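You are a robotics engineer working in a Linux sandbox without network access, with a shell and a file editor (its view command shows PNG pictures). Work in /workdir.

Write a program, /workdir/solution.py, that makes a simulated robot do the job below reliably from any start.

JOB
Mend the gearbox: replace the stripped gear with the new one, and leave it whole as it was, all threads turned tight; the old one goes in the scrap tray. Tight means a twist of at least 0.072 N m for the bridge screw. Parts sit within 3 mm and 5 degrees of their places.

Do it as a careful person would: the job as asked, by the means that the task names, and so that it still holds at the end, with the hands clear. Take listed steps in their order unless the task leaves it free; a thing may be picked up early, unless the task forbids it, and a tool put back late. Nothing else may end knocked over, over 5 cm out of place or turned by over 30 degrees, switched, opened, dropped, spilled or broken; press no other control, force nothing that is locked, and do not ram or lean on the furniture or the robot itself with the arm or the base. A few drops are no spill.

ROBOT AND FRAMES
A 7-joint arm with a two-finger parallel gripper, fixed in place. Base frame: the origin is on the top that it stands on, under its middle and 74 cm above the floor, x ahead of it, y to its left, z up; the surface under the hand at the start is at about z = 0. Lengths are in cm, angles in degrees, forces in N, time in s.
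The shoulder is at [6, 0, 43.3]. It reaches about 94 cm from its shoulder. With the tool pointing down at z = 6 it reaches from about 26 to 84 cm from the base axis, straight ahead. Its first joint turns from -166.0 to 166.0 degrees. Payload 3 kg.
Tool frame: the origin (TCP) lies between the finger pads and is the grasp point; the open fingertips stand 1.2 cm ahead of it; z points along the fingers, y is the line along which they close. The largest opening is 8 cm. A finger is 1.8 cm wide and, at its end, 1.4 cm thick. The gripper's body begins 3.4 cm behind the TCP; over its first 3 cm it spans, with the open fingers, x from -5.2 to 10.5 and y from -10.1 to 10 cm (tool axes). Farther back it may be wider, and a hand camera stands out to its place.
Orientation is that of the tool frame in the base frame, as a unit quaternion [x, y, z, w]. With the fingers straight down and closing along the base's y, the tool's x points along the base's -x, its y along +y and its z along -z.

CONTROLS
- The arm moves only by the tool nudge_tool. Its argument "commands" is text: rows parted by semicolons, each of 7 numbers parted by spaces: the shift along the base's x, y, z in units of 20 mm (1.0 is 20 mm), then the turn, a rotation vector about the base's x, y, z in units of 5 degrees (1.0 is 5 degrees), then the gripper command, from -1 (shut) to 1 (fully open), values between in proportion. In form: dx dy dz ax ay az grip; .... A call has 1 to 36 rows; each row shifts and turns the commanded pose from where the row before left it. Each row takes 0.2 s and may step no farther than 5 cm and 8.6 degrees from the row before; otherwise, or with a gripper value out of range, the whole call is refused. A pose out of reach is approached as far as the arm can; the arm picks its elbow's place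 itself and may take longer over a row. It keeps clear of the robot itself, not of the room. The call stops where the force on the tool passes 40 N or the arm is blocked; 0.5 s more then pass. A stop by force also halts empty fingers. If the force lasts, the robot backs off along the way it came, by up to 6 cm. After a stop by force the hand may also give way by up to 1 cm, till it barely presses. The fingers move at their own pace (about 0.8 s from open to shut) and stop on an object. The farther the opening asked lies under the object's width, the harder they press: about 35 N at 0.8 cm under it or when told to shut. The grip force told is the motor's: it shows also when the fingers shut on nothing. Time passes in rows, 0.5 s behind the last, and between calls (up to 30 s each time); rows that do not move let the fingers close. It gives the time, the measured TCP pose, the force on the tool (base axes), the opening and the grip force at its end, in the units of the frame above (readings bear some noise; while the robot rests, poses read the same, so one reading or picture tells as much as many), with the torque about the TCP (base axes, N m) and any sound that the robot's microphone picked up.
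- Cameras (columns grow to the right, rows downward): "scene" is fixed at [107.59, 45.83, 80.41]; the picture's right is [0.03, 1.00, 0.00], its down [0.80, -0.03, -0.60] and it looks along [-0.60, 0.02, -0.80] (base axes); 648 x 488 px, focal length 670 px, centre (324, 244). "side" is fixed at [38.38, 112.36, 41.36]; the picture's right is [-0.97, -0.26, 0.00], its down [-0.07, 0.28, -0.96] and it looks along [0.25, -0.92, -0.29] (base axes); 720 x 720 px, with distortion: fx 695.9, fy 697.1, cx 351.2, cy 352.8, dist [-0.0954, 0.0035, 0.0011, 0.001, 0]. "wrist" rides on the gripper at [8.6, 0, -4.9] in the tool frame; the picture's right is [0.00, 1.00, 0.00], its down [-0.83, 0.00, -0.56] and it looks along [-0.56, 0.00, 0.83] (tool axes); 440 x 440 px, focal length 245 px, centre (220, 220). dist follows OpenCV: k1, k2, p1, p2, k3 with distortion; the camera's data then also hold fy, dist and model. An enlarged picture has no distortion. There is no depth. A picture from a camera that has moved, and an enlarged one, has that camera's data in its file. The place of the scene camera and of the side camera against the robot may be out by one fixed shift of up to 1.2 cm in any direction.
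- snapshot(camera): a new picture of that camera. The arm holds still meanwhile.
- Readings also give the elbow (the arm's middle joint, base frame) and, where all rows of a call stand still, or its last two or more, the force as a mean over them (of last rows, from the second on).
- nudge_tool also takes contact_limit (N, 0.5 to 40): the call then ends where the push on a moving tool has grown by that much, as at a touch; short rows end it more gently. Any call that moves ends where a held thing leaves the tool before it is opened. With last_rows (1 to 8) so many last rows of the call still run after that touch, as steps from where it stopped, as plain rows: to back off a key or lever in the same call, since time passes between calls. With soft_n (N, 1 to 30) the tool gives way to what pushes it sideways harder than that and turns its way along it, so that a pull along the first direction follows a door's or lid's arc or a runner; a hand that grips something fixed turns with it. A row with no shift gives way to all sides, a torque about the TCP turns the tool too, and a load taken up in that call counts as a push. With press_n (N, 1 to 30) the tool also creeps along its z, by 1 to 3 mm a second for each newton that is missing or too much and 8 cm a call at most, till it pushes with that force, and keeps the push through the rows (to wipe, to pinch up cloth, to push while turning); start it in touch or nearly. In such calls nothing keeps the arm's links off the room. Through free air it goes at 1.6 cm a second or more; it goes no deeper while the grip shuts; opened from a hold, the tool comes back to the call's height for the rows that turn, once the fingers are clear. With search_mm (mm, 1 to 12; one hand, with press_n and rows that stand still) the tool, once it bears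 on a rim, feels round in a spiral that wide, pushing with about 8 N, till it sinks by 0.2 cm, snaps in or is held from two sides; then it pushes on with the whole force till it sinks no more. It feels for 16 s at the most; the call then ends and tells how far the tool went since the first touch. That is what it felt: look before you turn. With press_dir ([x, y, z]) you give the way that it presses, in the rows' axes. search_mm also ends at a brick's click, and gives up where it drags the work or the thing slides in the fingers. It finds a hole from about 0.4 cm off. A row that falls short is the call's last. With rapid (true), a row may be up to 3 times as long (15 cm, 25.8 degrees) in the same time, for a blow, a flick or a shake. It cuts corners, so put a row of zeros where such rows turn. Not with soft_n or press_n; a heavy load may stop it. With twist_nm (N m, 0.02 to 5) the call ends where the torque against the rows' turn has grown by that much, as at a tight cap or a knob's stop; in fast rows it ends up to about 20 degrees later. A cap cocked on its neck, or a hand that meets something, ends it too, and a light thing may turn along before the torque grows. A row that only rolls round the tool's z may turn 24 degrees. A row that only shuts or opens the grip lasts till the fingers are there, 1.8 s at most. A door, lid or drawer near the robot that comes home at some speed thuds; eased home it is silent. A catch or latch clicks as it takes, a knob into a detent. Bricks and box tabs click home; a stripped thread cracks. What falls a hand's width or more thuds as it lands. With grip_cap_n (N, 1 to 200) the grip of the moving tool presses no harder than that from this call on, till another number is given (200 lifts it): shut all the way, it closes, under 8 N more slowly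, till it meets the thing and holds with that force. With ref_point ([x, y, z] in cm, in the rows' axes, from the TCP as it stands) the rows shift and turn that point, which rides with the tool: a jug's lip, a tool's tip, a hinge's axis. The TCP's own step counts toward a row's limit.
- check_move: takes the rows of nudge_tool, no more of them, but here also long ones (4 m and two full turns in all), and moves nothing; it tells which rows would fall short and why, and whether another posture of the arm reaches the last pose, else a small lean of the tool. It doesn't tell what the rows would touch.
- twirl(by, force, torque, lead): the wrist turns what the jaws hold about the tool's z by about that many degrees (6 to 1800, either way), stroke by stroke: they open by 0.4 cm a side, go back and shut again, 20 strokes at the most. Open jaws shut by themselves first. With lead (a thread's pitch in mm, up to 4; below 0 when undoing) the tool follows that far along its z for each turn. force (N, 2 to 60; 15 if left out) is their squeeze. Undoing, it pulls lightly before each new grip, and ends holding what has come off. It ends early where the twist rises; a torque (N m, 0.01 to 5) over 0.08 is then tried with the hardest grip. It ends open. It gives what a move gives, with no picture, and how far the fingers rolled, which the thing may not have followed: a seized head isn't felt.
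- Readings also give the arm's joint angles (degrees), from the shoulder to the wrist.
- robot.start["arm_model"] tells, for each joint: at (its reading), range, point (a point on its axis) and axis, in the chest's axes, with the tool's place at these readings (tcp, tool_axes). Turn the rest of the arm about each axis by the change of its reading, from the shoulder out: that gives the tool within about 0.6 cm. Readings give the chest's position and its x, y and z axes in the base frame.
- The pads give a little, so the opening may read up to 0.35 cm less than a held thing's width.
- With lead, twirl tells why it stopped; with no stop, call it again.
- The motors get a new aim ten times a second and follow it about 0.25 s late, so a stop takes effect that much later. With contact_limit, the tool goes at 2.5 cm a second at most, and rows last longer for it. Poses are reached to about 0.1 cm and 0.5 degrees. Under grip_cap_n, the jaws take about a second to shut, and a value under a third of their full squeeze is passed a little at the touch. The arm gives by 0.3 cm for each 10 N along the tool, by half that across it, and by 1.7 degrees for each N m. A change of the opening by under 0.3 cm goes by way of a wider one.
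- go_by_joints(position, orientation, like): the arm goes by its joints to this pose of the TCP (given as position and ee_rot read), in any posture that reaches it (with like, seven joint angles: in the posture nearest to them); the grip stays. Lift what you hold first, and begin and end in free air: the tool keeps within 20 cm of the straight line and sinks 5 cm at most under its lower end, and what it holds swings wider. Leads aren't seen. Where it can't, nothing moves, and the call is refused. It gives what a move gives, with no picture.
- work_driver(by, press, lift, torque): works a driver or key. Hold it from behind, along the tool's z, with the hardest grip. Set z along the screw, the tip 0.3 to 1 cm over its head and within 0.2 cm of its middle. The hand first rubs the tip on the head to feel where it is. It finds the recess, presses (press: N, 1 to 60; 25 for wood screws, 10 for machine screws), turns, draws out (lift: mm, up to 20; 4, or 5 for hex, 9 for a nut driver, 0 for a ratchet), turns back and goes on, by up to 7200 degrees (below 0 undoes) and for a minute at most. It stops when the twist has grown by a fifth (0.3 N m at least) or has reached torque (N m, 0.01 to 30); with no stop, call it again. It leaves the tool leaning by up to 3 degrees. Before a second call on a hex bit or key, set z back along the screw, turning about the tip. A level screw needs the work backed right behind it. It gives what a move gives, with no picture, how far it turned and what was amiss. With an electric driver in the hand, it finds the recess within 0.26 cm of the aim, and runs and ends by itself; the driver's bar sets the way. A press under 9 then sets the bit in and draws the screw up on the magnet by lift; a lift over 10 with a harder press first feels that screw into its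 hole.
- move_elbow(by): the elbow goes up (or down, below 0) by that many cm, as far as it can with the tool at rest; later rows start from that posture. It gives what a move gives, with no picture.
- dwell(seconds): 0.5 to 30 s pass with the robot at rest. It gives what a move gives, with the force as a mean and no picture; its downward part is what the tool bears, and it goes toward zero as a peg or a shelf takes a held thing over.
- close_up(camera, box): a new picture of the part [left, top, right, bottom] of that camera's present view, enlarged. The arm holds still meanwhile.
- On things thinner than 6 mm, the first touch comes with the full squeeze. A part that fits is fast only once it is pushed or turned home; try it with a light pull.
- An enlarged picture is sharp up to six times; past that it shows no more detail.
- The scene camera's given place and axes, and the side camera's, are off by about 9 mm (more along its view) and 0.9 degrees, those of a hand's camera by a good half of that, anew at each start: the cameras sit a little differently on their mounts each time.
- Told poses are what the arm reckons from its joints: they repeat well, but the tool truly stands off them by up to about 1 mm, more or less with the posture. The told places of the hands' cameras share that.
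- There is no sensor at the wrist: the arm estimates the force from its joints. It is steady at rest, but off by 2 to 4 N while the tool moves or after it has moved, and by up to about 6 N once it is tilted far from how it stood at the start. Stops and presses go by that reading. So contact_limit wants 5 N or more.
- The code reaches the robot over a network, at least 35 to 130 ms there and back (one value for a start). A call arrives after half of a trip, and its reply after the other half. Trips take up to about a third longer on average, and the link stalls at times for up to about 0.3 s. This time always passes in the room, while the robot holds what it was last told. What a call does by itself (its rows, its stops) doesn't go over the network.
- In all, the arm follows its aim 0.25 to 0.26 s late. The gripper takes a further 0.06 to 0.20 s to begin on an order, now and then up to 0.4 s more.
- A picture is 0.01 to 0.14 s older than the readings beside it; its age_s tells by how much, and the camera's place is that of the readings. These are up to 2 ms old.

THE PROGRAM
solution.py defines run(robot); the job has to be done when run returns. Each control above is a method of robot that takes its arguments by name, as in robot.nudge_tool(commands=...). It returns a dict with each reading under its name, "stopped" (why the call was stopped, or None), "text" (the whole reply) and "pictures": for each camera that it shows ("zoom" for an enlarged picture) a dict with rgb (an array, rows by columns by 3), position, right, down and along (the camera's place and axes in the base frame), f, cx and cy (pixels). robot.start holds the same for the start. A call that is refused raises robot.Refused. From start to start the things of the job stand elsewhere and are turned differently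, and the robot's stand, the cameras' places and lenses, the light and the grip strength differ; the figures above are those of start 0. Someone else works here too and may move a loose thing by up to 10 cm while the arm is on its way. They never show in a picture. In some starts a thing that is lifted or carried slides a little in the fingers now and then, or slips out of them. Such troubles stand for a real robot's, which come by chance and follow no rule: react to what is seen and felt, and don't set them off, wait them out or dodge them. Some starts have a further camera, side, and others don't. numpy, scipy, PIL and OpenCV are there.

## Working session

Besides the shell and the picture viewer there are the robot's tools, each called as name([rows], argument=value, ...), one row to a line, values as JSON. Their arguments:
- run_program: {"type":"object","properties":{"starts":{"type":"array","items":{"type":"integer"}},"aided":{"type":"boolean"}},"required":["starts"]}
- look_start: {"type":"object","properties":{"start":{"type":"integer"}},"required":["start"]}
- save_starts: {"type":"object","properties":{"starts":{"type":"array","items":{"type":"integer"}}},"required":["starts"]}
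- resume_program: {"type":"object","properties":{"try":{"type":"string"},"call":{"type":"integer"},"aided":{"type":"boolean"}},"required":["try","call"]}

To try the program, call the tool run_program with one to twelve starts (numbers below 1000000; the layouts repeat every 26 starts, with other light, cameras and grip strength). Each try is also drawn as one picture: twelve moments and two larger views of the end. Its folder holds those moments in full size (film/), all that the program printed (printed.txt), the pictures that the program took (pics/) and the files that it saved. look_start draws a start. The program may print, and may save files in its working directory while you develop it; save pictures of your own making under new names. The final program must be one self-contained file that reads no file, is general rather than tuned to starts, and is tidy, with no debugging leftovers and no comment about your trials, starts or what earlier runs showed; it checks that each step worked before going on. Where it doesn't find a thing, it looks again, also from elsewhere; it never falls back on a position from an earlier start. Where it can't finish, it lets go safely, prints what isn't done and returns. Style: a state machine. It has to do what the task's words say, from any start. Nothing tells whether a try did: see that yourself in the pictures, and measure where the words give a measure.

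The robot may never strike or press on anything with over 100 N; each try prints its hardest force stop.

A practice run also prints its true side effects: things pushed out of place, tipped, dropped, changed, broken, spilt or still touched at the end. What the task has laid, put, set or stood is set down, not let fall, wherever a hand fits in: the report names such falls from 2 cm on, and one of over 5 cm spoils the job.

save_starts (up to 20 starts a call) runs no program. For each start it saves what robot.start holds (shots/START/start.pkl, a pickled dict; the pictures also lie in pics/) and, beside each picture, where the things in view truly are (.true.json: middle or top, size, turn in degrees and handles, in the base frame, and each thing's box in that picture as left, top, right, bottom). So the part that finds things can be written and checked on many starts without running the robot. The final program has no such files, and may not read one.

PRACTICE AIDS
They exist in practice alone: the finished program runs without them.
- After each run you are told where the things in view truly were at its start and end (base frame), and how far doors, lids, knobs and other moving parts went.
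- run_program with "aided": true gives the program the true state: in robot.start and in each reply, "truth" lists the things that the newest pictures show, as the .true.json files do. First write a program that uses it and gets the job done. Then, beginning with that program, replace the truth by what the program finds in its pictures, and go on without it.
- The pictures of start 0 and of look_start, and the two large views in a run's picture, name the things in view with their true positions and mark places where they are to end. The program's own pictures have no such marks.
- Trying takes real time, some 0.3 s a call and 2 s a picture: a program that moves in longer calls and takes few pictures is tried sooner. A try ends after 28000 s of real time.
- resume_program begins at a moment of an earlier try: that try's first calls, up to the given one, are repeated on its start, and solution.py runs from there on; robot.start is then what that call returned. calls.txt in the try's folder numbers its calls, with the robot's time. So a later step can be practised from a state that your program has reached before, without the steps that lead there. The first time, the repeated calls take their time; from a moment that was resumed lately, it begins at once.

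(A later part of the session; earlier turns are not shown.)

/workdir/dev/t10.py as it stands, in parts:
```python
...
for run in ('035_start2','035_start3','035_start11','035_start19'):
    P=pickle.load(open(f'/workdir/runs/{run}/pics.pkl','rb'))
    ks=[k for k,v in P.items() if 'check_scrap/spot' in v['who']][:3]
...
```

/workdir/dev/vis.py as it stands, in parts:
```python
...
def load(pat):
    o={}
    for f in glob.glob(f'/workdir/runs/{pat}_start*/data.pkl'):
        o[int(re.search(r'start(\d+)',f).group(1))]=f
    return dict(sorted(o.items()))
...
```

```bash
cd /workdir && sed -n 331,800p src/f_job.py; cat dev/spy.py
```

```text
            must(part is not SCREW and (part is not OLD or NEW not in self.mounted),
                 f"the {part.name} is not in sight")
            pose = self.seat(part).moved((self.bridge_gap if part is BRIDGE else 0.0) * UP)
            self.pick(part, pose, self.along_bridge(pose.origin))

    def topple(self, part, pose):
        """Push over a bridge that stands on its edge, or a screw that stands on its head."""
        top = pose.origin + (FINGERTIP + 0.35) * UP
        toward = max(pose.yaw + np.arange(90.0, 450.0, 180.0 if part is BRIDGE else 45.0),
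                     key=lambda way: self.map.at(self.map.room, top + np.outer((-2.5, 2.5), unit(way))).min())
        start = top - 2.0 * unit(toward)
        self.travel(start + HOVER * UP, self.arm.headings(top, toward, 180.0)[0], width=0.0)
        must(self.lower(start) < 0.4, f"the fingers do not get beside the {part.name}")
        self.arm.move(top + 0.4 * unit(toward), step=0.3, contact_limit=10)

    def pick(self, part, pose, heading, slant=0.0):
        """Take a part that stands at a pose, or a little higher, and lift it free."""
        tool = grip_pose(part, pose.origin, heading, slant)
        self.travel(tool.origin + HOVER * UP, heading, slant * unit(heading), part.width + 1.6)
        short = self.lower(tool.origin)
        must(short < 1.6, f"the fingers do not get round the {part.name}")
        raised = (short + 0.1 if short > 0.15 else 0.0) * UP
        self.grasp(part, Pose(pose.origin + raised, pose.axes), tool.origin + raised)
        clear = max(0.6, SHAFT_TOP + 0.7 - pose.origin[2]) if pose.origin[2] > 1.0 else 0.6
        free = self.arm.move(self.arm.position + clear * UP, step=0.4, contact_limit=14)
        must(self.holding(), "the hand is empty")
        if free and part is BRIDGE:
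            self.see_bridge_in_hand()
            free = part not in self.mounted or self.held().tilt < 4.0
        if not free:
            self.lower(tool.origin + raised)
            self.release()
            raise Stuck(f"the {part.name} does not come free")
        self.mounted.discard(part)

    def grasp(self, part, pose, point):
        """Shut the fingers, with the TCP at a point, on a part that stands at a pose."""
        arm = self.arm
        arm.send(arm.plan(point, hold=1) + arm.plan(width=0.0, hold=4))
        if abs(arm.opening - part.width) > 0.25:
            arm.move(width=part.width + 1.6, hold=3)
            raise Trouble(f"the fingers have missed the {part.name}")
        self.part, self.grip = part, arm.pose.inverse() @ pose
        self.grip.origin[1] = 0.0

    def bring(self, pose, above):
        """Carry the held part to above a pose; gives the TCP's place for the pose itself."""
        tool = pose @ self.grip.inverse()
        heading, lean = attitude(tool.axes)
        headings = self.arm.headings(tool.origin, heading)
        must(headings, f"the wrist cannot turn the {self.part.name} so")
        self.travel(tool.origin + above * UP, headings[0], lean)
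        must(self.holding(), "the hand is empty")
        return tool.origin

    def release(self, gap=1.2):
        """Take the push off the held part and open the fingers by a gap."""
        arm = self.arm
        self.last_yaw[self.part] = self.held().yaw
        rows = arm.plan(at_height(arm.aim, max(arm.aim[2], arm.position[2])), hold=1)
        arm.send(rows + arm.plan(width=self.part.width + gap, hold=3))
        self.part = self.grip = None

    def set_down(self, pose):
        """Lower the held part, which may have slid down a little in the fingers, till it rests at a
        pose, and let go; False if something is in the way."""
        rests = self.lower(self.bring(pose, HOVER), 0.15) < 1.0
        if rests:
            self.release()
        return rests

    def put_aside(self):
        """Set the held part down on a free spot of the table."""
        arm, part = self.arm, self.part
        for _ in range(3):
            spot = self.map.parking(part, arm.heading)
            if spot is None:
                break
            place, heading = spot
            yaw = heading if part is SCREW else heading + self.held().yaw - arm.heading
            if self.set_down(Pose.level(place, yaw) @ part.rest):
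                return
            self.map.block(place)
        raise Trouble(f"there is no room for the {part.name}")

    def free_hand(self):
        """After a trouble: set down what is still held and draw the hand back."""
        arm = self.arm
        try:
            if self.holding():
                self.put_aside()
        except Trouble:
            self.lower(at_height(arm.aim, FINGERTIP))
        if self.part:
            self.release()
        arm.send(arm.plan(width=max(arm.width, arm.opening + 0.8), hold=2) + self.way_up())

    def take_off(self, part):
        """Lift a part out of the gearbox, or from where it has fallen, and lay it flat on the table."""
        if part in self.mounted or not self.lies_flat(part):
            self.survey()
            self.fetch(part)
            self.put_aside()
            must(self.lies_flat(part), f"the {part.name} does not lie on the table")

    def lay_in_tray(self, tray):
        """Set the stripped gear down in the tray, once a look from above shows the tray to be there."""
        for z in (14.0, 14.0, 20.0, 20.0, 26.0):
            place = tray - (1.3 if lean_to_reach(tray) else 0.0) * unit(bearing(tray - SHOULDER))
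            heading, slant = self.approach(OLD, Pose.level(place, 0.0))
            pose = Pose(place + WHEEL_RADIUS * np.sin(np.radians(slant)) * UP,
                        tool_axes(heading, slant * unit(heading)) @ self.grip.axes)
            self.bring(pose, z - (pose @ self.grip.inverse()).origin[2])
            seen = spot_tray(self.eye.look(), tray)
            if seen is not None and np.linalg.norm(seen - tray) < 1.5 and self.set_down(pose):
                return
            tray = tray if seen is None else seen
        raise Trouble("the stripped gear does not come down in the tray")

    def insert(self, seat):
        """Slide the held part down its shaft as far as it goes; gives the TCP's place for its seat."""
        arm, part = self.arm, self.part
        caught = max(0.25, SHAFT_TOP - 1.2 - seat.origin[2])
        point = self.bring(seat, CARRY_HEIGHT - seat.origin[2])
        if self.lower(point, 0.2) > caught:
            arm.move(hold=2, press_n=10, search_mm=6)
            arm.adopt()
            point = at_height(arm.position, point[2])
            must(self.lower(point, 0.2) < caught, f"the {part.name} does not go onto its shaft")
        must(self.holding(), "the hand is empty")
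        return point

    def fit_gear(self, turned):
        """Put the held gear on its shaft, turned so or by half a turn more, and push it home with
        the fingertips.  While it rides on the next gear's teeth it is turned by parts of a tooth.
        Gives how it stands turned in the end."""
        arm, part = self.arm, self.part
        middle = bearing(self.seat(part).origin - SHOULDER) + np.mean(Arm.ROLL_RANGE)
        heading = arm.heading - self.held().yaw + self.seat(part, turned).yaw
        turned += 180.0 * (abs(wrap(heading - middle)) > 90.0)
        point = self.insert(self.seat(part, turned))
        heading = arm.heading
        for teeth in (0.33, -0.33, 0.5, 0.17, -0.17, 0.0):
            self.release(0.7)
            short = self.lower(point, 0.45)
            standing = self.seat(part, turned + arm.heading - heading).moved((short + 0.15) * UP)
            if short < 0.2:
                self.mounted.add(part)
                return standing.yaw - self.gearbox.yaw
            self.grasp(part, standing, point + (short + 0.15) * UP)
            arm.send(arm.plan(arm.aim + 0.4 * UP, step=0.2) + arm.plan(heading=heading + teeth * WHEEL_PITCH))
            self.lower(point, 0.2)
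        raise Trouble(f"the {part.name} does not mesh")

    # ------------------------------------------------------------ the screws

    def feel_head(self, screw):
        """How far a screw's head stands above its seat."""
        return self.touch(screw.at(0.0), self.along_bridge(screw.place))

    def pinch(self, screw, heading, proud):
        """Open the fingers, turn the wrist to a heading and shut them on a screw's head."""
        arm = self.arm
        point = screw.at(0.6 * np.clip(proud, 0.0, THREAD_DEPTH) - 0.29)
        rows = arm.plan(width=1.8, hold=1) + arm.plan(point + 0.25 * UP, lean=(0, 0, 0), step=0.6)
        rows += arm.plan(heading=heading, spin=22.0, hold=1) + arm.plan(point, hold=1)
        if not arm.send(rows + arm.plan(width=0.0, hold=3)):
            arm.move(hold=3)
        must(0.6 < arm.opening < 1.0, "the fingers have missed a screw")

    def let_go_of_screw(self):
        self.arm.send(self.arm.plan(width=1.8, hold=2) + self.arm.plan(self.arm.aim + 1.0 * UP, step=0.6))

    def feel_screws(self):
        """Find the screws by touch; what they are off by corrects all later pictures."""
        screws = [Screw(self.gearbox([end * SCREW_SPAN, 0, 0])) for end in (-1, 1)]
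        for screw in screws:
            screw.seated += self.feel_head(screw)
            must(abs(screw.seated - HEAD_TOUCH) < 0.25, "a screw's head is not where it should be")
            for heading in (screw.low + 90, screw.low):
                self.pinch(screw, heading, 0.0)
                across = self.arm.axes[:, 1]
                screw.place = screw.place + at_height(across, 0) * ((self.arm.position - screw.place) @ across)
            self.let_go_of_screw()
        shift = (screws[0].place + screws[1].place) / 2 - self.gearbox.origin
        self.eye.shift = self.eye.shift + shift
        self.gearbox = Pose(self.gearbox.origin + shift, self.gearbox.axes)
        self.screws = screws

    def unscrew(self, screw):
        """Turn a screw out of its thread, stroke by stroke, and leave it standing in the bridge."""
        arm = self.arm
        screw.tight = False
        proud = self.feel_head(screw)
        for _ in range(12):
            self.pinch(screw, screw.low, proud)
            arm.move(heading=screw.high, spin=22.0)
            proud += STROKE_LEAD
            if proud > THREAD_DEPTH:
                start = arm.position
                arm.move(start + 0.35 * UP, step=0.12, hold=2)
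                free = arm.position[2] - start[2] > 0.2 and arm.opening > 0.6
                arm.move(start + 0.1 * UP, step=0.12)
                if free:
                    return self.let_go_of_screw()
        raise Trouble("a screw does not come out of its thread")

    def put_back(self, screw):
        """Take a screw that has fallen out and stand it in its hole.  Only slanting fingers can stand
        it up, so it may first have to be laid where they have room."""
        arm = self.arm
        for _ in range(3):
            self.fetch(SCREW)
            if np.linalg.norm(arm.lean) > SCREW_SLANT - 5.0:
                break
            self.put_aside()
        must(self.part, "there is no room to stand a screw up")
        inward = bearing(self.gearbox.origin - screw.place)
        middle = bearing(screw.place - SHOULDER) + 180.0
        upright = Pose.level(at_height(screw.place, SCREW.seat[2]), middle - 80 * np.sign(wrap(inward - middle)))
        point = self.bring(upright, HOVER)
        arm.move(point + 0.8 * unit(inward) + 0.8 * UP, step=0.5)
        on_bridge = self.lower(point + 0.8 * unit(inward))
        for step in range(20):
            spot = point + 0.08 * np.sqrt(step) * unit(137.5 * step)
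            arm.send(arm.plan(at_height(arm.aim, point[2] + on_bridge + 0.3))
                     + arm.plan(spot + (on_bridge + 0.3) * UP, hold=1))
            must(self.holding(), "the hand is empty")
            if self.lower(spot + on_bridge * UP, 0.4) < -0.17:
                self.release(0.8)
                return
        raise Trouble("a screw does not find its hole")

    def screw_in(self, screw):
        """Turn a screw in, stroke by stroke, till its head is felt to sit on the bridge."""
        arm = self.arm
        for _ in range(5):
            proud = self.feel_head(screw)
            if proud < -0.2:
                self.put_back(screw)
                continue
            if proud < 0.04:
                return
            for _ in range(int(min(proud, THREAD_DEPTH) / STROKE_LEAD) + 2):
                self.pinch(screw, screw.high, proud)
                push = arm.plan(arm.aim - 0.1 * UP) if proud > THREAD_DEPTH / 2 else []
                arm.send(push + arm.plan(heading=screw.low, spin=22.0))
                proud = min(proud, THREAD_DEPTH) - STROKE_LEAD
            self.let_go_of_screw()
        raise Trouble("a screw does not go in")

    def press_head(self, screw, heading):
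        """Push the shut fingertips squarely on a screw's head; False if they do not bear on it."""
        arm = self.arm
        arm.move(screw.at(0.3), lean=(0, 0, 0))
        arm.move(heading=heading, spin=20.0)
        arm.settle()
        arm.move(hold=3)
        unloaded, step = arm.force, -0.8 * UP
        for _ in range(7):
            if not arm.move(arm.aim + step, step=0.2, hold=3):
                return False
            force = arm.force - unloaded
            if force[2] > TIGHT_PRESS - 1.5 and np.hypot(*force[:2]) < 3.0:
                break
            step = at_height(0.02 * force, -0.03 * (TIGHT_PRESS + 2.0 - force[2]))
        return force[2] > TIGHT_PRESS - 4.0 and abs(arm.position[2] - screw.seated) < 0.1

    def tighten(self, screw):
        """Twist with the fingertips pressed on the head, which does not depend on the grip's strength."""
        arm = self.arm
        self.travel(screw.at(1.0), screw.low + 175, width=0.0)
        twists = 0
        for _ in range(6):
            if self.press_head(screw, screw.low + 175):
                twists += arm.move(heading=arm.heading - 70, spin=5.0) and arm.position[2] > screw.seated - 0.1
            arm.move(at_height(arm.aim, screw.seated + 0.4), step=0.8)
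            screw.tight = twists == 3
            if screw.tight:
                return
        raise Trouble("the fingertips do not hold on a screw's head")


def run(robot):
    Job(robot).run()


# ======== development only ========
import pickle, sys, traceback
class Spy:
    def __init__(s, r):
        s._r=r; s.start=r.start; s.Refused=r.Refused; s.f=open('log.txt','w',buffering=1); s.n=0; s.job=None; s.T={}; s.t=0; s.pics={}; s.carries={}; s.rng=np.random.default_rng(int(abs(r.start['pictures']['wrist']['rgb'].astype(int).sum())))
    def __getattr__(s,name):
        fn=getattr(s._r,name)
        def call(**kw):
            s.n+=1
            who='/'.join(f.name for f in traceback.extract_stack()[-8:-1] if f.name not in('run','send','move','call','wrapped','<genexpr>','<module>','_run_code','run_path','_run_module_as_main','_run_module_code'))
            drop=False
            if name=='nudge_tool' and s.job.part and who.endswith('bring/travel'):
                k=s.job.part.name.split()[0]; s.carries[k]=s.carries.get(k,0)+1
                if (k,s.carries[k]) in INJECT:
                    rows=[[float(x) for x in r.split()] for r in kw['commands'].split(';')]; fr=INJECT[(k,s.carries[k])]
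                    i=int((s.rng.uniform(*fr) if type(fr) is tuple else fr)*len(rows)); out=rows[:i]
                    for r_ in (rows[i:]+[[0]*7]*2)[:2]: out.append(r_[:6]+[min(1,s.job.part.width/4-1+0.5)])
                    out+=[[0]*6+[-1]]*3; kw['commands']='; '.join(' '.join(map(str,r_)) for r_ in out); drop=True; print('INJECT',k,i,'of',len(rows),'call',s.n)
            try:
                r=fn(**kw)
                if drop: r['stopped']='injected: left the tool'
            except s.Refused as e:
                s.f.write(f'{s.n} {who} REFUSED {e}\n'); print('REFUSED',who,e); raise
            o=f"{s.n} {who} "
            if 'position' in r:
                s.t=r['time']; P=Pose(r['position'],Rotation.from_quat(r['ee_rot']).as_matrix())
                G=s.job.gearbox if s.job and s.job.gearbox else Pose.level((0,0,0),0)
                o+=f"t{s.t:.0f} p{np.round(G.local(r['position']),2).tolist()} h{attitude(P.axes)[0]:.0f} e{r['elbow'][2]:.0f} j{r['joint angles'][0]-bearing(P.origin-SHOULDER):.0f},{r['joint angles'][1]:.0f} o{r['opening']} F{np.round(r.get('mean force',r['wrist_force'])).astype(int).tolist()}"
                if r['stopped']: o+=' STOP '+r['stopped'][:70]
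                if 'out of reach' in r['text']: o+=' REACH'
                if 'search_mm' in kw: o+=' TEXT '+r['text'].split('chest')[-1].replace('\n',' ')[60:400]
                if r.get('sound'): o+=' SOUND '+str(r['sound'])
                seen={}
                for t in r.get('truth',[]):
                    if 'centre' not in t or 'yaw' not in t or 'tilt' not in t: continue
                    k=t['name']
                    if k=='bridge screw': k='screw%d'%(G.local(t['centre'])[0]>0)
                    if k in seen: k+='b'
                    seen[k]=1
                    now=(t['centre'],t['yaw'],t['tilt'])
                    if s.T.get(k,now)!=now:
                        o+=f" |{k.split()[0]} {np.round(G.local(t['centre']),1).tolist()} y{t['yaw']:.0f} t{t['tilt']}"
                        if s.job.part and s.job.part.name.split()[0]==k.split()[0]: o+=f" in{np.round(P.local(t['centre']),2).tolist()}"
                    s.T[k]=now
            else:
                o+=name; s.pics[s.n]=dict(pic=list(r['pictures'].values())[0],who=who,truth=r.get('truth'),tool=(s.job.arm.position,s.job.arm.axes),mount=s.job.eye.mount,shift=s.job.eye.shift,part=s.job.part and s.job.part.name,grip=s.job.grip and (s.job.grip.origin,s.job.grip.axes),gearbox=s.job.gearbox and (s.job.gearbox.origin,s.job.gearbox.axes))
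            s.f.write(o+'\n')
            return r
        return call
def _state(job):
    g=job.gearbox
    return dict(g=g and (g.origin.tolist(),g.axes.tolist()),mount=job.eye.mount.tolist(),shift=job.eye.shift.tolist(),screws=[(s.place.tolist(),s.seated) for s in job.screws],
       mounted=[p.name for p in job.mounted],flags=[(0,bool(s.tight)) for s in job.screws],by={p.name:float(y) for p,y in job.last_yaw.items()},pinion=float(job.pinion))
def run(robot):
    if RESUME:
        st=dict(robot.dwell(seconds=0.5)); st['pictures']=robot.snapshot(camera='wrist')['pictures']; robot.start=st
    spy=Spy(robot); job=Job(spy); spy.job=job
    def hook(name):
        fn=getattr(Job,name)
        def wrapped(self):
            spy.f.write(f'== {name} call {spy.n} t {spy.t} STATE {_state(job)}\n'); return fn(self)
        wrapped.__name__=name; setattr(Job,name,wrapped)
    for name in STATES: hook(name)
    spy.job=job
    for name in ('bring','release'):
        def mk(fn,name):
            def w(self,*a,**k):
                if name=='release': self.eye.look(self.arm.position+2*self.arm.axes[:,2],4.0)
                r=fn(self,*a,**k)
                if name=='bring': self.eye.look(self.arm.position+2*self.arm.axes[:,2],4.0)
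                return r
            w.__name__='_'; return w
        if INHAND: setattr(Job,name,mk(getattr(Job,name),name))
    if RESUME:
        R=RESUME; job.gearbox=Pose(*R['g']); job.eye.mount=np.array(R['mount']); job.eye.shift=np.array(R['shift'])
        job.mounted={p for p in (BRIDGE,BRASS,OLD,NEW) if p.name in R['mounted']}; job.last_yaw={p:R['by'][p.name] for p in (BRIDGE,BRASS,OLD,NEW) if type(R['by']) is dict and p.name in R['by']}; job.pinion=R['pinion']
        for (p,z),(fr,ti) in zip(R['screws'],R['flags']):
            s=Screw(np.array(p)); s.seated=z; s.tight=ti; job.screws.append(s)
        first=getattr(Job,R['state']); Job.find_gearbox=lambda self: getattr(self,R['state'])
    try: job.run()
    finally:
        print('t',spy.t,'calls',spy.n); pickle.dump(spy.pics,open('pics.pkl','wb'))
STATES='find_gearbox loosen_screws remove_bridge remove_brass_gear scrap_old_gear fit_new_gear fit_brass_gear fit_bridge tighten_screws finish'.split()
INHAND=False
INJECT={}
RESUME=None
```

```bash
cd /workdir && cat build.sh dev/x1.py dev/show.sh dev/summ.py dev/resume.py dev/ed.py; ls runs | tail -14
```

```text
#!/bin/sh
cd /workdir; cat src/[a-z]_*.py > solution.py
[ "$1" = dev ] && cat dev/spy.py >> solution.py
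python3 -m py_compile solution.py && wc -l solution.py
INJECT={('bridge',1):(0.05,0.6)}
def _exp(self):
    seen={}
    for place in SURVEY_PLACES:
        t=self.survey(place); c=t.spot_screws(); tr=[x for x in self.robot.pics[self.robot.n]['truth'] if x['name']=='bridge screw']
        print('cands',[self.gearbox.local(p)[:2].round(1).tolist() for p in c],'true',[(self.gearbox.local(x['centre']).round(1).tolist(),x['tilt']) for x in tr])
        for x in tr: seen[tuple(x['centre'])]=x
    for c,x in seen.items():
        if x['tilt']>40:
            r=at_height(c,0)+[0.2,-0.2,0]; p=locate_screw(self.inspect(r,2.5),r)
            print('screw',x['yaw'],x['tilt'],p and ((p.origin-c).round(2).tolist(),round(p.yaw),round(p.tilt)))
Job.remove_brass_gear=_exp
#!/bin/sh
# show.sh run from to
awk -v a=$2 -v b=$3 '($1=="==" && $4>=a && $4<=b) || ($1+0>=a && $1+0<=b && $1!="==")' /workdir/runs/$1/log.txt | sed -E 's/STATE.*//; s#^([0-9]+) [a-z_/]*/([a-z_]+/[a-z_]+) #\1 \2 #; s/STOP stopped in row/STOP/; s/, /,/g' | cut -c1-${4:-190}
import sys,re,glob,numpy as np
for pat in sys.argv[1:]:
  for f in sorted(glob.glob(f'/workdir/runs/{pat}*/log.txt'),key=lambda f:(f.split('/')[-2][:3],int(f.split('/')[-2].split('start')[1]))):
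    out=[];last={};inh={};emin=99
    for l in open(f):
        if l.startswith('=='): continue
        n=l.split()[0]; who=l.split()[1].split('/')
        e=re.search(r' e(\d+)',l)
        if e: emin=min(emin,int(e.group(1)))
        if 'STOP' in l: out.append(f"{n}:{who[-1]} STOP{'40' if '40 N' in l else ''}{'-left' if 'left the tool' in l else ''}{'-blocked' if 'blocked' in l else ''}")
        if 'REACH' in l: out.append(f'{n}:REACH')
        if 'SOUND' in l: out.append(f"{n}:{l.split('SOUND')[1].split('|')[0].strip()[:30]}")
        for m in re.finditer(r'\|(\w+) (\[.*?\]) y(-?\d+) t(\d+)(?: in(\[.*?\]))?',l):
            k=m.group(1);p=np.array(eval(m.group(2)));t=int(m.group(4))
            if m.group(5):
                q=np.array(eval(m.group(5)))
                if k in inh and (np.linalg.norm(q-inh[k][0])>0.22 or abs(t-inh[k][1])>3): out.append(f'{n}:{who[-2]}/{who[-1]} {k} slid{np.round(q-inh[k][0],1).tolist()} t{t} z{p[2]}'); inh[k]=(q,t)
                inh.setdefault(k,(q,t))
            else:
                inh.pop(k,None)
                if not k.startswith('screw') and (k not in last or np.linalg.norm(p-last[k])>0.4 or t>4) and p[2]<4 or k in('leaflet','cross','scrap'): out.append(f'{n}:{k} MOVED{p.tolist()} t{t}')
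                elif k.startswith('screw') and t>25: out.append(f'{n}:{k} t{t} z{p[2]}')
            last[k]=p
    print(f.split('/')[-2],'elbow',emin,'; '.join(out).replace(', ',','))
# resume.py RUN STATE [nth] : builds the dev program so that it starts in STATE; prints the call to resume from
import sys,os,re
run,state=sys.argv[1:3]; nth=int(sys.argv[3]) if len(sys.argv)>3 else 0
l=[l for l in open(f'/workdir/runs/{run}/log.txt') if l.startswith(f'== {state} ')][nth]
os.system('/workdir/build.sh dev')
d=re.sub(r'np\.float64\((.*?)\)',r'\1',l.split('STATE ')[1].strip())
open('/workdir/solution.py','a').write(f'RESUME=dict({d},state="{state}")\n')
print('call',l.split()[3])
def sub(f,pairs):
    f='/workdir/'+f; s=open(f).read()
    for a,b in pairs:
        assert s.count(a)==1,(f,a,s.count(a))
        s=s.replace(a,b)
    open(f,'w').write(s)
def between(f,a,b,new):
    f='/workdir/'+f; s=open(f).read(); i=s.index(a); j=s.index(b,i) if b else len(s); open(f,'w').write(s[:i]+new+s[j:])
043_start116
044_start116
045_start130
045_start131
045_start132
045_start133
045_start134
045_start135
045_start136
045_start137
045_start138
045_start139
045_start140
045_start141
```

```bash
cd /workdir && for s in 132 133; do echo "=== $s"; cat runs/045_start$s/printed.txt | cut -c1-200; n=$(grep -n "== remove_bridge" runs/045_start$s/log.txt | head -1 | cut -d: -f1); sed -n "$n,+48p" runs/045_start$s/log.txt | cut -c1-230; done
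```

```text
=== 132
in hand [-0.    0.04 -0.04] 0.1 -0.0
INJECT bridge 3 of 13 call 85
remove_bridge: the bridge has slipped out
remove_bridge: the way is blocked
remove_bridge: the way is blocked
remove_bridge: the way is blocked
remove_bridge: the way is blocked
remove_bridge: the way is blocked
Not done: scrapping the stripped gear, fitting the new gear, fitting the bridge, tightening the screws
t 446.1 calls 180
== remove_bridge call 75 t 245.7 STATE {'g': ([50.29200024347941, 40.25016572253445, 0.0], [[-0.7122957272951684, -0.7018794746087443, 0.0], [0.7018794746087443, -0.7122957272951684, 0.0], [0.0, 0.0, 1.0]]), 'mount': [-0.001096319
76 remove_bridge/take_off/survey/overlook t248 p[7.96, 0.05, 34.08] h55 e72 j-21,15 o8.02 F[0, 0, 0]
77 remove_bridge/take_off/survey/overlook/swing t250 p[0.56, 10.41, 36.03] h42 e76 j9,-10 o8.02 F[0, 0, -2]
78 remove_bridge/take_off/survey/overlook/look close_up
79 remove_bridge/take_off/fetch/pick/travel/swing t253 p[0.0, 0.04, 25.96] h-45 e70 j-2,21 o8.02 F[0, -2, 1]
80 remove_bridge/take_off/fetch/pick/travel t255 p[0.02, -0.06, 10.81] h-45 e62 j-2,40 o3.99 F[1, 0, 1]
81 take_off/fetch/pick/lower t258 p[-0.02, -0.09, 8.75] h-45 e61 j-2,43 o3.99 F[0, 0, 0]
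82 remove_bridge/take_off/fetch/pick/grasp t260 p[-0.02, -0.08, 8.76] h-45 e61 j-2,43 o2.36 F[0, 0, 0]
83 remove_bridge/take_off/fetch/pick t262 p[-0.06, -0.15, 10.26] h-45 e62 j-1,41 o2.36 F[0, 1, -1] |bridge [0.1, -0.1, 9.2] y135 t0 in[-0.16, 0.04, 1.06] |screw0 [-7.8, -0.1, 9.1] y-152 t0 |screw1 [7.9, -0.1, 9.1] y130 t0
84 remove_bridge/take_off/fetch/pick/see_bridge_in_hand/look close_up
85 take_off/put_aside/set_down/bring/travel t265 p[10.0, -5.24, 10.72] h-43 e59 j-3,47 o0.0 F[0, -1, 0] STOP injected: left the tool |bridge [6.1, -3.8, 4.3] y170 t0 in[3.9, 1.53, 6.41] |screw0 [-0.4, -8.5, 4.2] y-121 t0 |screw1 [
86 free_hand/release t267 p[10.0, -5.24, 10.72] h-43 e59 j-3,47 o3.61 F[0, -1, 0]
87 free_hand t269 p[9.98, -5.21, 12.98] h-43 e60 j-3,44 o4.41 F[0, 0, 0]
== remove_bridge call 87 t 268.9 STATE {'g': ([50.29200024347941, 40.25016572253445, 0.0], [[-0.7122957272951684, -0.7018794746087443, 0.0], [0.7018794746087443, -0.7122957272951684, 0.0], [0.0, 0.0, 1.0]]), 'mount': [-0.001096319
88 lies_flat/find/spot/survey/overlook t271 p[9.99, -5.23, 33.95] h-43 e69 j-4,23 o8.02 F[0, 0, -2]
89 lies_flat/find/spot/survey/overlook/swing t274 p[0.59, 10.39, 35.97] h42 e76 j7,-10 o8.02 F[-1, 0, -2]
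90 take_off/lies_flat/find/spot/survey/overlook/look close_up
91 take_off/lies_flat/find/inspect/travel/swing t279 p[6.75, -10.21, 26.0] h-132 e63 j-1,37 o8.02 F[0, -1, 0]
92 take_off/lies_flat/find/inspect/travel t280 p[6.79, -10.15, 14.01] h-132 e58 j-1,49 o8.02 F[0, 0, 0]
93 remove_bridge/take_off/lies_flat/find/inspect/look close_up
94 remove_bridge/take_off/lies_flat/find/look close_up
95 remove_bridge/take_off/survey/overlook t283 p[6.74, -10.16, 33.99] h-132 e66 j-2,31 o8.02 F[1, 0, -1]
96 remove_bridge/take_off/survey/overlook/swing t288 p[0.56, 10.34, 36.02] h42 e76 j8,-10 o8.02 F[0, 0, -2]
97 remove_bridge/take_off/survey/overlook/look close_up
98 take_off/fetch/find/spot/survey/overlook/look close_up
99 take_off/fetch/find/inspect/travel/swing t293 p[6.79, -10.21, 26.01] h-132 e63 j-1,37 o8.02 F[0, 1, 1]
100 take_off/fetch/find/inspect/travel t294 p[6.79, -10.18, 13.96] h-132 e58 j-1,49 o8.02 F[1, -1, -1]
101 remove_bridge/take_off/fetch/find/inspect/look close_up
102 remove_bridge/take_off/fetch/find/look close_up
103 remove_bridge/take_off/fetch/pick/travel t298 p[6.08, -3.89, 8.53] h170 e58 j8,48 o4.1 F[-9, -6, 28] |brass [3.9, 0.0, 6.3] y135 t1
104 fetch/pick/travel/settle t299 p[6.1, -3.93, 8.49] h170 e58 j9,48 o4.45 F[-1, 2, 2] STOP stopped in row 1: the force on the tool passed its limit at 45 N (the  |brass [3.9, 0.0, 6.3] y135 t0
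105 free_hand t302 p[6.12, -3.95, 12.96] h170 e61 j10,42 o5.28 F[0, 0, -1]
== remove_bridge call 105 t 301.6 STATE {'g': ([50.29200024347941, 40.25016572253445, 0.0], [[-0.7122957272951684, -0.7018794746087443, 0.0], [0.7018794746087443, -0.7122957272951684, 0.0], [0.0, 0.0, 1.0]]), 'mount': [-0.00109631
106 lies_flat/find/spot/survey/overlook t304 p[6.12, -3.86, 33.96] h170 e70 j11,21 o7.98 F[-1, -1, 0]
107 lies_flat/find/spot/survey/overlook/swing t310 p[0.58, 10.36, 35.97] h42 e76 j10,-10 o7.98 F[-1, 0, -2]
108 take_off/lies_flat/find/spot/survey/overlook/look close_up
109 take_off/lies_flat/find/inspect/travel/swing t315 p[6.87, -10.22, 25.98] h-132 e63 j-0,37 o7.98 F[-1, -2, 0]
110 take_off/lies_flat/find/inspect/travel t316 p[6.76, -10.27, 14.01] h-132 e58 j-0,49 o7.98 F[0, -2, 1]
111 remove_bridge/take_off/lies_flat/find/inspect/look close_up
112 remove_bridge/take_off/lies_flat/find/look close_up
113 remove_bridge/take_off/survey/overlook t319 p[6.76, -10.18, 33.98] h-132 e66 j-1,32 o7.98 F[1, -1, -1]
114 remove_bridge/take_off/survey/overlook/swing t324 p[0.6, 10.38, 35.99] h42 e76 j8,-10 o7.98 F[0, 0, -2]
115 remove_bridge/take_off/survey/overlook/look close_up
116 take_off/fetch/find/spot/survey/overlook/look close_up
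117 take_off/fetch/find/inspect/travel/swing t329 p[6.85, -10.2, 25.95] h-132 e63 j-0,38 o7.98 F[0, 0, 1]
118 take_off/fetch/find/inspect/travel t330 p[6.83, -10.23, 14.06] h-132 e58 j-1,49 o7.98 F[0, -1, -2]
119 remove_bridge/take_off/fetch/find/inspect/look close_up
120 remove_bridge/take_off/fetch/find/look close_up
121 remove_bridge/take_off/fetch/pick/travel t334 p[6.05, -3.95, 8.52] h170 e58 j9,48 o4.07 F[-6, -6, 27] |brass [3.9, 0.0, 6.3] y134 t1
=== 133
in hand [ 0.2   0.06 -0.04] 0.1 0.2
INJECT bridge 3 of 12 call 86
remove_bridge: the bridge has slipped out
remove_bridge: the fingers have missed the bridge
remove_bridge: the fingers have missed the bridge
remove_bridge: the fingers have missed the bridge
remove_bridge: the fingers have missed the bridge
remove_bridge: the fingers have missed the bridge
Not done: scrapping the stripped gear, fitting the new gear, fitting the bridge, tightening the screws
t 455.4 calls 191
== remove_bridge call 76 t 246.3 STATE {'g': ([43.10235986609656, 40.34315146656765, 0.0], [[-0.7119618073200057, -0.702218188968095, 0.0], [0.702218188968095, -0.7119618073200057, 0.0], [0.0, 0.0, 1.0]]), 'mount': [-0.27602710487
77 remove_bridge/take_off/survey/overlook t249 p[7.95, -0.15, 33.99] h60 e73 j-27,9 o8.0 F[0, 1, -1]
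78 remove_bridge/take_off/survey/overlook/swing t251 p[-0.32, 10.41, 36.02] h47 e76 j6,-19 o8.0 F[0, 1, -1]
79 remove_bridge/take_off/survey/overlook/look close_up
80 remove_bridge/take_off/fetch/pick/travel/swing t253 p[0.01, -0.01, 25.95] h-45 e72 j-2,14 o8.0 F[0, 0, 0]
81 remove_bridge/take_off/fetch/pick/travel t256 p[-0.0, 0.0, 10.76] h-45 e65 j-2,35 o4.0 F[0, 1, 0]
82 take_off/fetch/pick/lower t258 p[0.01, 0.01, 8.75] h-45 e63 j-2,38 o4.0 F[1, 1, 1]
83 remove_bridge/take_off/fetch/pick/grasp t260 p[-0.0, 0.0, 8.76] h-45 e63 j-2,38 o2.35 F[1, 2, 1]
84 remove_bridge/take_off/fetch/pick t262 p[-0.01, -0.02, 10.29] h-45 e64 j-2,36 o2.35 F[0, 1, -1] |bridge [-0.0, 0.0, 9.3] y135 t0 in[0.02, 0.06, 0.99] |screw0 [-8.0, 0.0, 9.2] y125 t0 |screw1 [7.8, -0.1, 9.2] y-151 t0
85 remove_bridge/take_off/fetch/pick/see_bridge_in_hand/look close_up
86 take_off/put_aside/set_down/bring/travel t265 p[-9.99, -5.37, 10.68] h-47 e62 j-1,41 o0.0 F[0, 1, -1] STOP injected: left the tool |bridge [-6.2, -3.0, 4.3] y125 t0 in[-3.69, 2.54, 6.39] |screw0 [-14.0, -1.5, 4.2] y17 t0 |screw
87 free_hand/release t267 p[-10.0, -5.38, 10.68] h-47 e62 j-1,41 o3.61 F[1, 1, -1]
88 free_hand t269 p[-10.05, -5.29, 12.97] h-47 e63 j-1,38 o4.39 F[0, 1, -1]
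== remove_bridge call 88 t 269.0 STATE {'g': ([43.10235986609656, 40.34315146656765, 0.0], [[-0.7119618073200057, -0.702218188968095, 0.0], [0.702218188968095, -0.7119618073200057, 0.0], [0.0, 0.0, 1.0]]), 'mount': [-0.27602710487
89 lies_flat/find/spot/survey/overlook t271 p[-10.01, -5.28, 34.01] h-47 e72 j-4,15 o8.0 F[1, 0, -1]
90 lies_flat/find/spot/survey/overlook/swing t273 p[-0.35, 10.42, 35.96] h48 e76 j4,-18 o8.0 F[0, 0, 0]
91 take_off/lies_flat/find/spot/survey/overlook/look close_up
92 take_off/lies_flat/find/inspect/travel/swing t278 p[-7.33, -9.25, 26.0] h-139 e67 j1,28 o8.0 F[-1, 0, 1]
93 take_off/lies_flat/find/inspect/travel t280 p[-7.31, -9.31, 13.97] h-140 e62 j0,41 o8.0 F[1, 2, 0]
94 remove_bridge/take_off/lies_flat/find/inspect/look close_up
95 remove_bridge/take_off/lies_flat/find/look close_up
96 remove_bridge/take_off/survey/overlook t282 p[-7.33, -9.29, 34.04] h-140 e70 j-1,21 o8.0 F[0, 1, -1]
97 remove_bridge/take_off/survey/overlook/swing t287 p[-0.32, 10.39, 36.05] h47 e76 j5,-19 o8.0 F[0, 0, -1]
98 remove_bridge/take_off/survey/overlook/look close_up
99 take_off/fetch/find/spot/survey/overlook/look close_up
100 take_off/fetch/find/inspect/travel/swing t291 p[-7.39, -9.31, 25.97] h-139 e67 j1,28 o8.0 F[0, 0, 1]
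101 take_off/fetch/find/inspect/travel t293 p[-7.25, -9.31, 14.03] h-139 e62 j0,41 o8.0 F[-1, 1, -1]
102 find/inspect/travel/settle t294 p[-7.35, -9.27, 14.05] h-139 e62 j0,41 o8.0 F[0, 2, -1]
103 remove_bridge/take_off/fetch/find/inspect/look close_up
104 remove_bridge/take_off/fetch/find/look close_up
105 remove_bridge/take_off/fetch/pick/travel t298 p[-6.26, -2.95, 7.35] h-55 e60 j-15,44 o4.0 F[0, 1, 0]
106 take_off/fetch/pick/lower t300 p[-6.22, -2.99, 6.35] h-55 e60 j-14,46 o3.98 F[2, 1, 1] STOP stopped in row 7: the force on the tool changed by as much as was aske |steel [-3.8, 0.1, 5.7] y135 t0
107 remove_bridge/take_off/fetch/pick/grasp t302 p[-6.27, -2.92, 6.41] h-55 e60 j-14,45 o0.0 F[1, 2, 0] |steel [-3.8, 0.1, 5.8] y135 t0
108 take_off/fetch/pick/grasp t304 p[-6.27, -2.92, 6.4] h-55 e60 j-14,45 o4.0 F[0, 1, 0]
109 free_hand t307 p[-6.26, -2.83, 12.99] h-55 e64 j-18,36 o4.81 F[0, 2, 0]
== remove_bridge call 109 t 306.6 STATE {'g': ([43.10235986609656, 40.34315146656765, 0.0], [[-0.7119618073200057, -0.702218188968095, 0.0], [0.702218188968095, -0.7119618073200057, 0.0], [0.0, 0.0, 1.0]]), 'mount': [-0.2760271048
110 lies_flat/find/spot/survey/overlook t309 p[-6.26, -2.82, 33.98] h-55 e73 j-26,12 o8.0 F[0, 1, -1]
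111 lies_flat/find/spot/survey/overlook/swing t311 p[-0.3, 10.34, 36.0] h47 e76 j5,-18 o8.0 F[0, 0, -1]
112 take_off/lies_flat/find/spot/survey/overlook/look close_up
113 take_off/lies_flat/find/inspect/travel/swing t316 p[-7.37, -9.22, 25.96] h-139 e67 j-1,28 o8.0 F[-1, 1, 1]
114 take_off/lies_flat/find/inspect/travel t318 p[-7.43, -9.22, 14.0] h-140 e62 j-1,41 o8.0 F[1, 2, 1]
115 remove_bridge/take_off/lies_flat/find/inspect/look close_up
116 remove_bridge/take_off/lies_flat/find/look close_up
117 remove_bridge/take_off/survey/overlook t320 p[-7.35, -9.16, 34.06] h-140 e70 j-3,21 o8.0 F[0, 1, -1]
118 remove_bridge/take_off/survey/overlook/swing t325 p[-0.34, 10.34, 35.96] h47 e76 j5,-18 o8.0 F[0, 0, 0]
119 remove_bridge/take_off/survey/overlook/look close_up
120 take_off/fetch/find/spot/survey/overlook/look close_up
121 take_off/fetch/find/inspect/travel/swing t330 p[-7.33, -9.3, 26.03] h-139 e67 j-0,28 o8.0 F[0, 1, 0]
122 take_off/fetch/find/inspect/travel t331 p[-7.28, -9.3, 13.94] h-139 e62 j-1,41 o8.0 F[1, 1, 1]
```

```bash
cd /workdir && cat > dev/m1.py <<'E'
import pickle,sys,numpy as np,cv2
# m1.py out.png RUN:callfilter ...  first picture after the injection whose who ends with the filter
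tiles=[]
for a in sys.argv[2:]:
    run,flt,nth=(a.split(':')+['0'])[:3]
    P=pickle.load(open(f'/workdir/runs/{run}/pics.pkl','rb'))
    ks=[int(flt)] if flt.isdigit() else [k for k in P if P[k]['who'].endswith(flt)]
    k=ks[int(nth)]; im=np.asarray(P[k]['pic']['rgb']).copy(); im=cv2.resize(im,(440,440))
    cv2.putText(im,f'{run} {k}',(4,16),0,0.5,(255,0,0),1); tiles.append(im)
while len(tiles)%4: tiles.append(tiles[0]*0)
cv2.imwrite(sys.argv[1],np.vstack([np.hstack(tiles[i:i+4]) for i in range(0,len(tiles),4)])[...,::-1])
E
python3 dev/m1.py /tmp/a.png $(for s in 130 131 132 133 134 135 136 137 138 139 140 141; do echo 045_start$s:find/inspect/look; done) ; for s in 130 131 132 133 134 135 136 137 138 139 140 141; do echo $s $(grep -m1 injected runs/045_start$s/log.txt | sed 's/.*left the tool//; s/in\[[^]]*\]//'); done
```

```text
130 |bridge [1.4, 13.5, 0.3] y126 t180 |screw0 [-7.7, 2.9, 4.3] y47 t77 |screw1 [15.8, -1.1, 0.8] y110 t180
131 |bridge [8.0, 13.7, 0.5] y137 t179 |screw1 [2.3, 9.5, 0.4] y-51 t77 |screw1b [15.8, 13.8, 0.8] y45 t180
132 |bridge [6.1, -3.8, 4.3] y170 t0 |screw0 [-0.4, -8.5, 4.2] y-121 t0 |screw1 [12.6, 0.6, 4.2] y-86 t0
133 |bridge [-6.2, -3.0, 4.3] y125 t0 |screw0 [-14.0, -1.5, 4.2] y17 t0 |screw1 [1.6, -4.3, 4.3] y-163 t0
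134 |bridge [-0.6, 0.1, 8.4] y135 t0 |screw0 [-8.4, 0.1, 8.3] y-151 t0 |screw1 [7.3, 0.1, 8.3] y136 t0
135 |brass [3.7, 0.0, 6.3] y135 t0 |bridge [4.5, 9.1, 2.4] y161 t168 |screw0 [-2.6, 5.7, 4.0] y170 t166 |screw1 [11.4, 12.3, 0.8] y147 t168
136 |bridge [1.0, 8.0, 2.6] y157 t165 |screw0 [-9.1, 1.8, 4.3] y-161 t77 |screw1 [3.7, 10.4, 0.4] y-57 t77 |stripped [0.0, 0.2, 5.8] y135 t0
137 |bridge [-14.8, 5.6, 0.3] y162 t0 |screw0 [-21.9, 2.2, 0.8] y-49 t27
138 |bridge [7.6, 12.9, 0.5] y160 t179 |screw0 [-2.0, 10.2, 0.8] y58 t176 |screw1 [14.6, 16.3, 0.8] y69 t180
139 |bridge [-0.5, 7.5, 2.9] y147 t17 |screw0 [-7.3, 21.0, 0.8] y69 t180 |screw1 [7.1, 9.0, 0.7] y108 t33 |stripped [0.0, 0.2, 5.8] y135 t0
140 |bridge [-0.0, 0.1, 7.7] y135 t0 |screw0 [-8.0, 0.1, 8.1] y-152 t0 |screw1 [7.9, 0.0, 8.1] y117 t0
141 |bridge [10.1, 11.3, 0.3] y158 t0 |screw0 [-0.2, 5.4, 0.8] y-25 t180 |screw1 [17.4, 14.4, 0.8] y-129 t0
```

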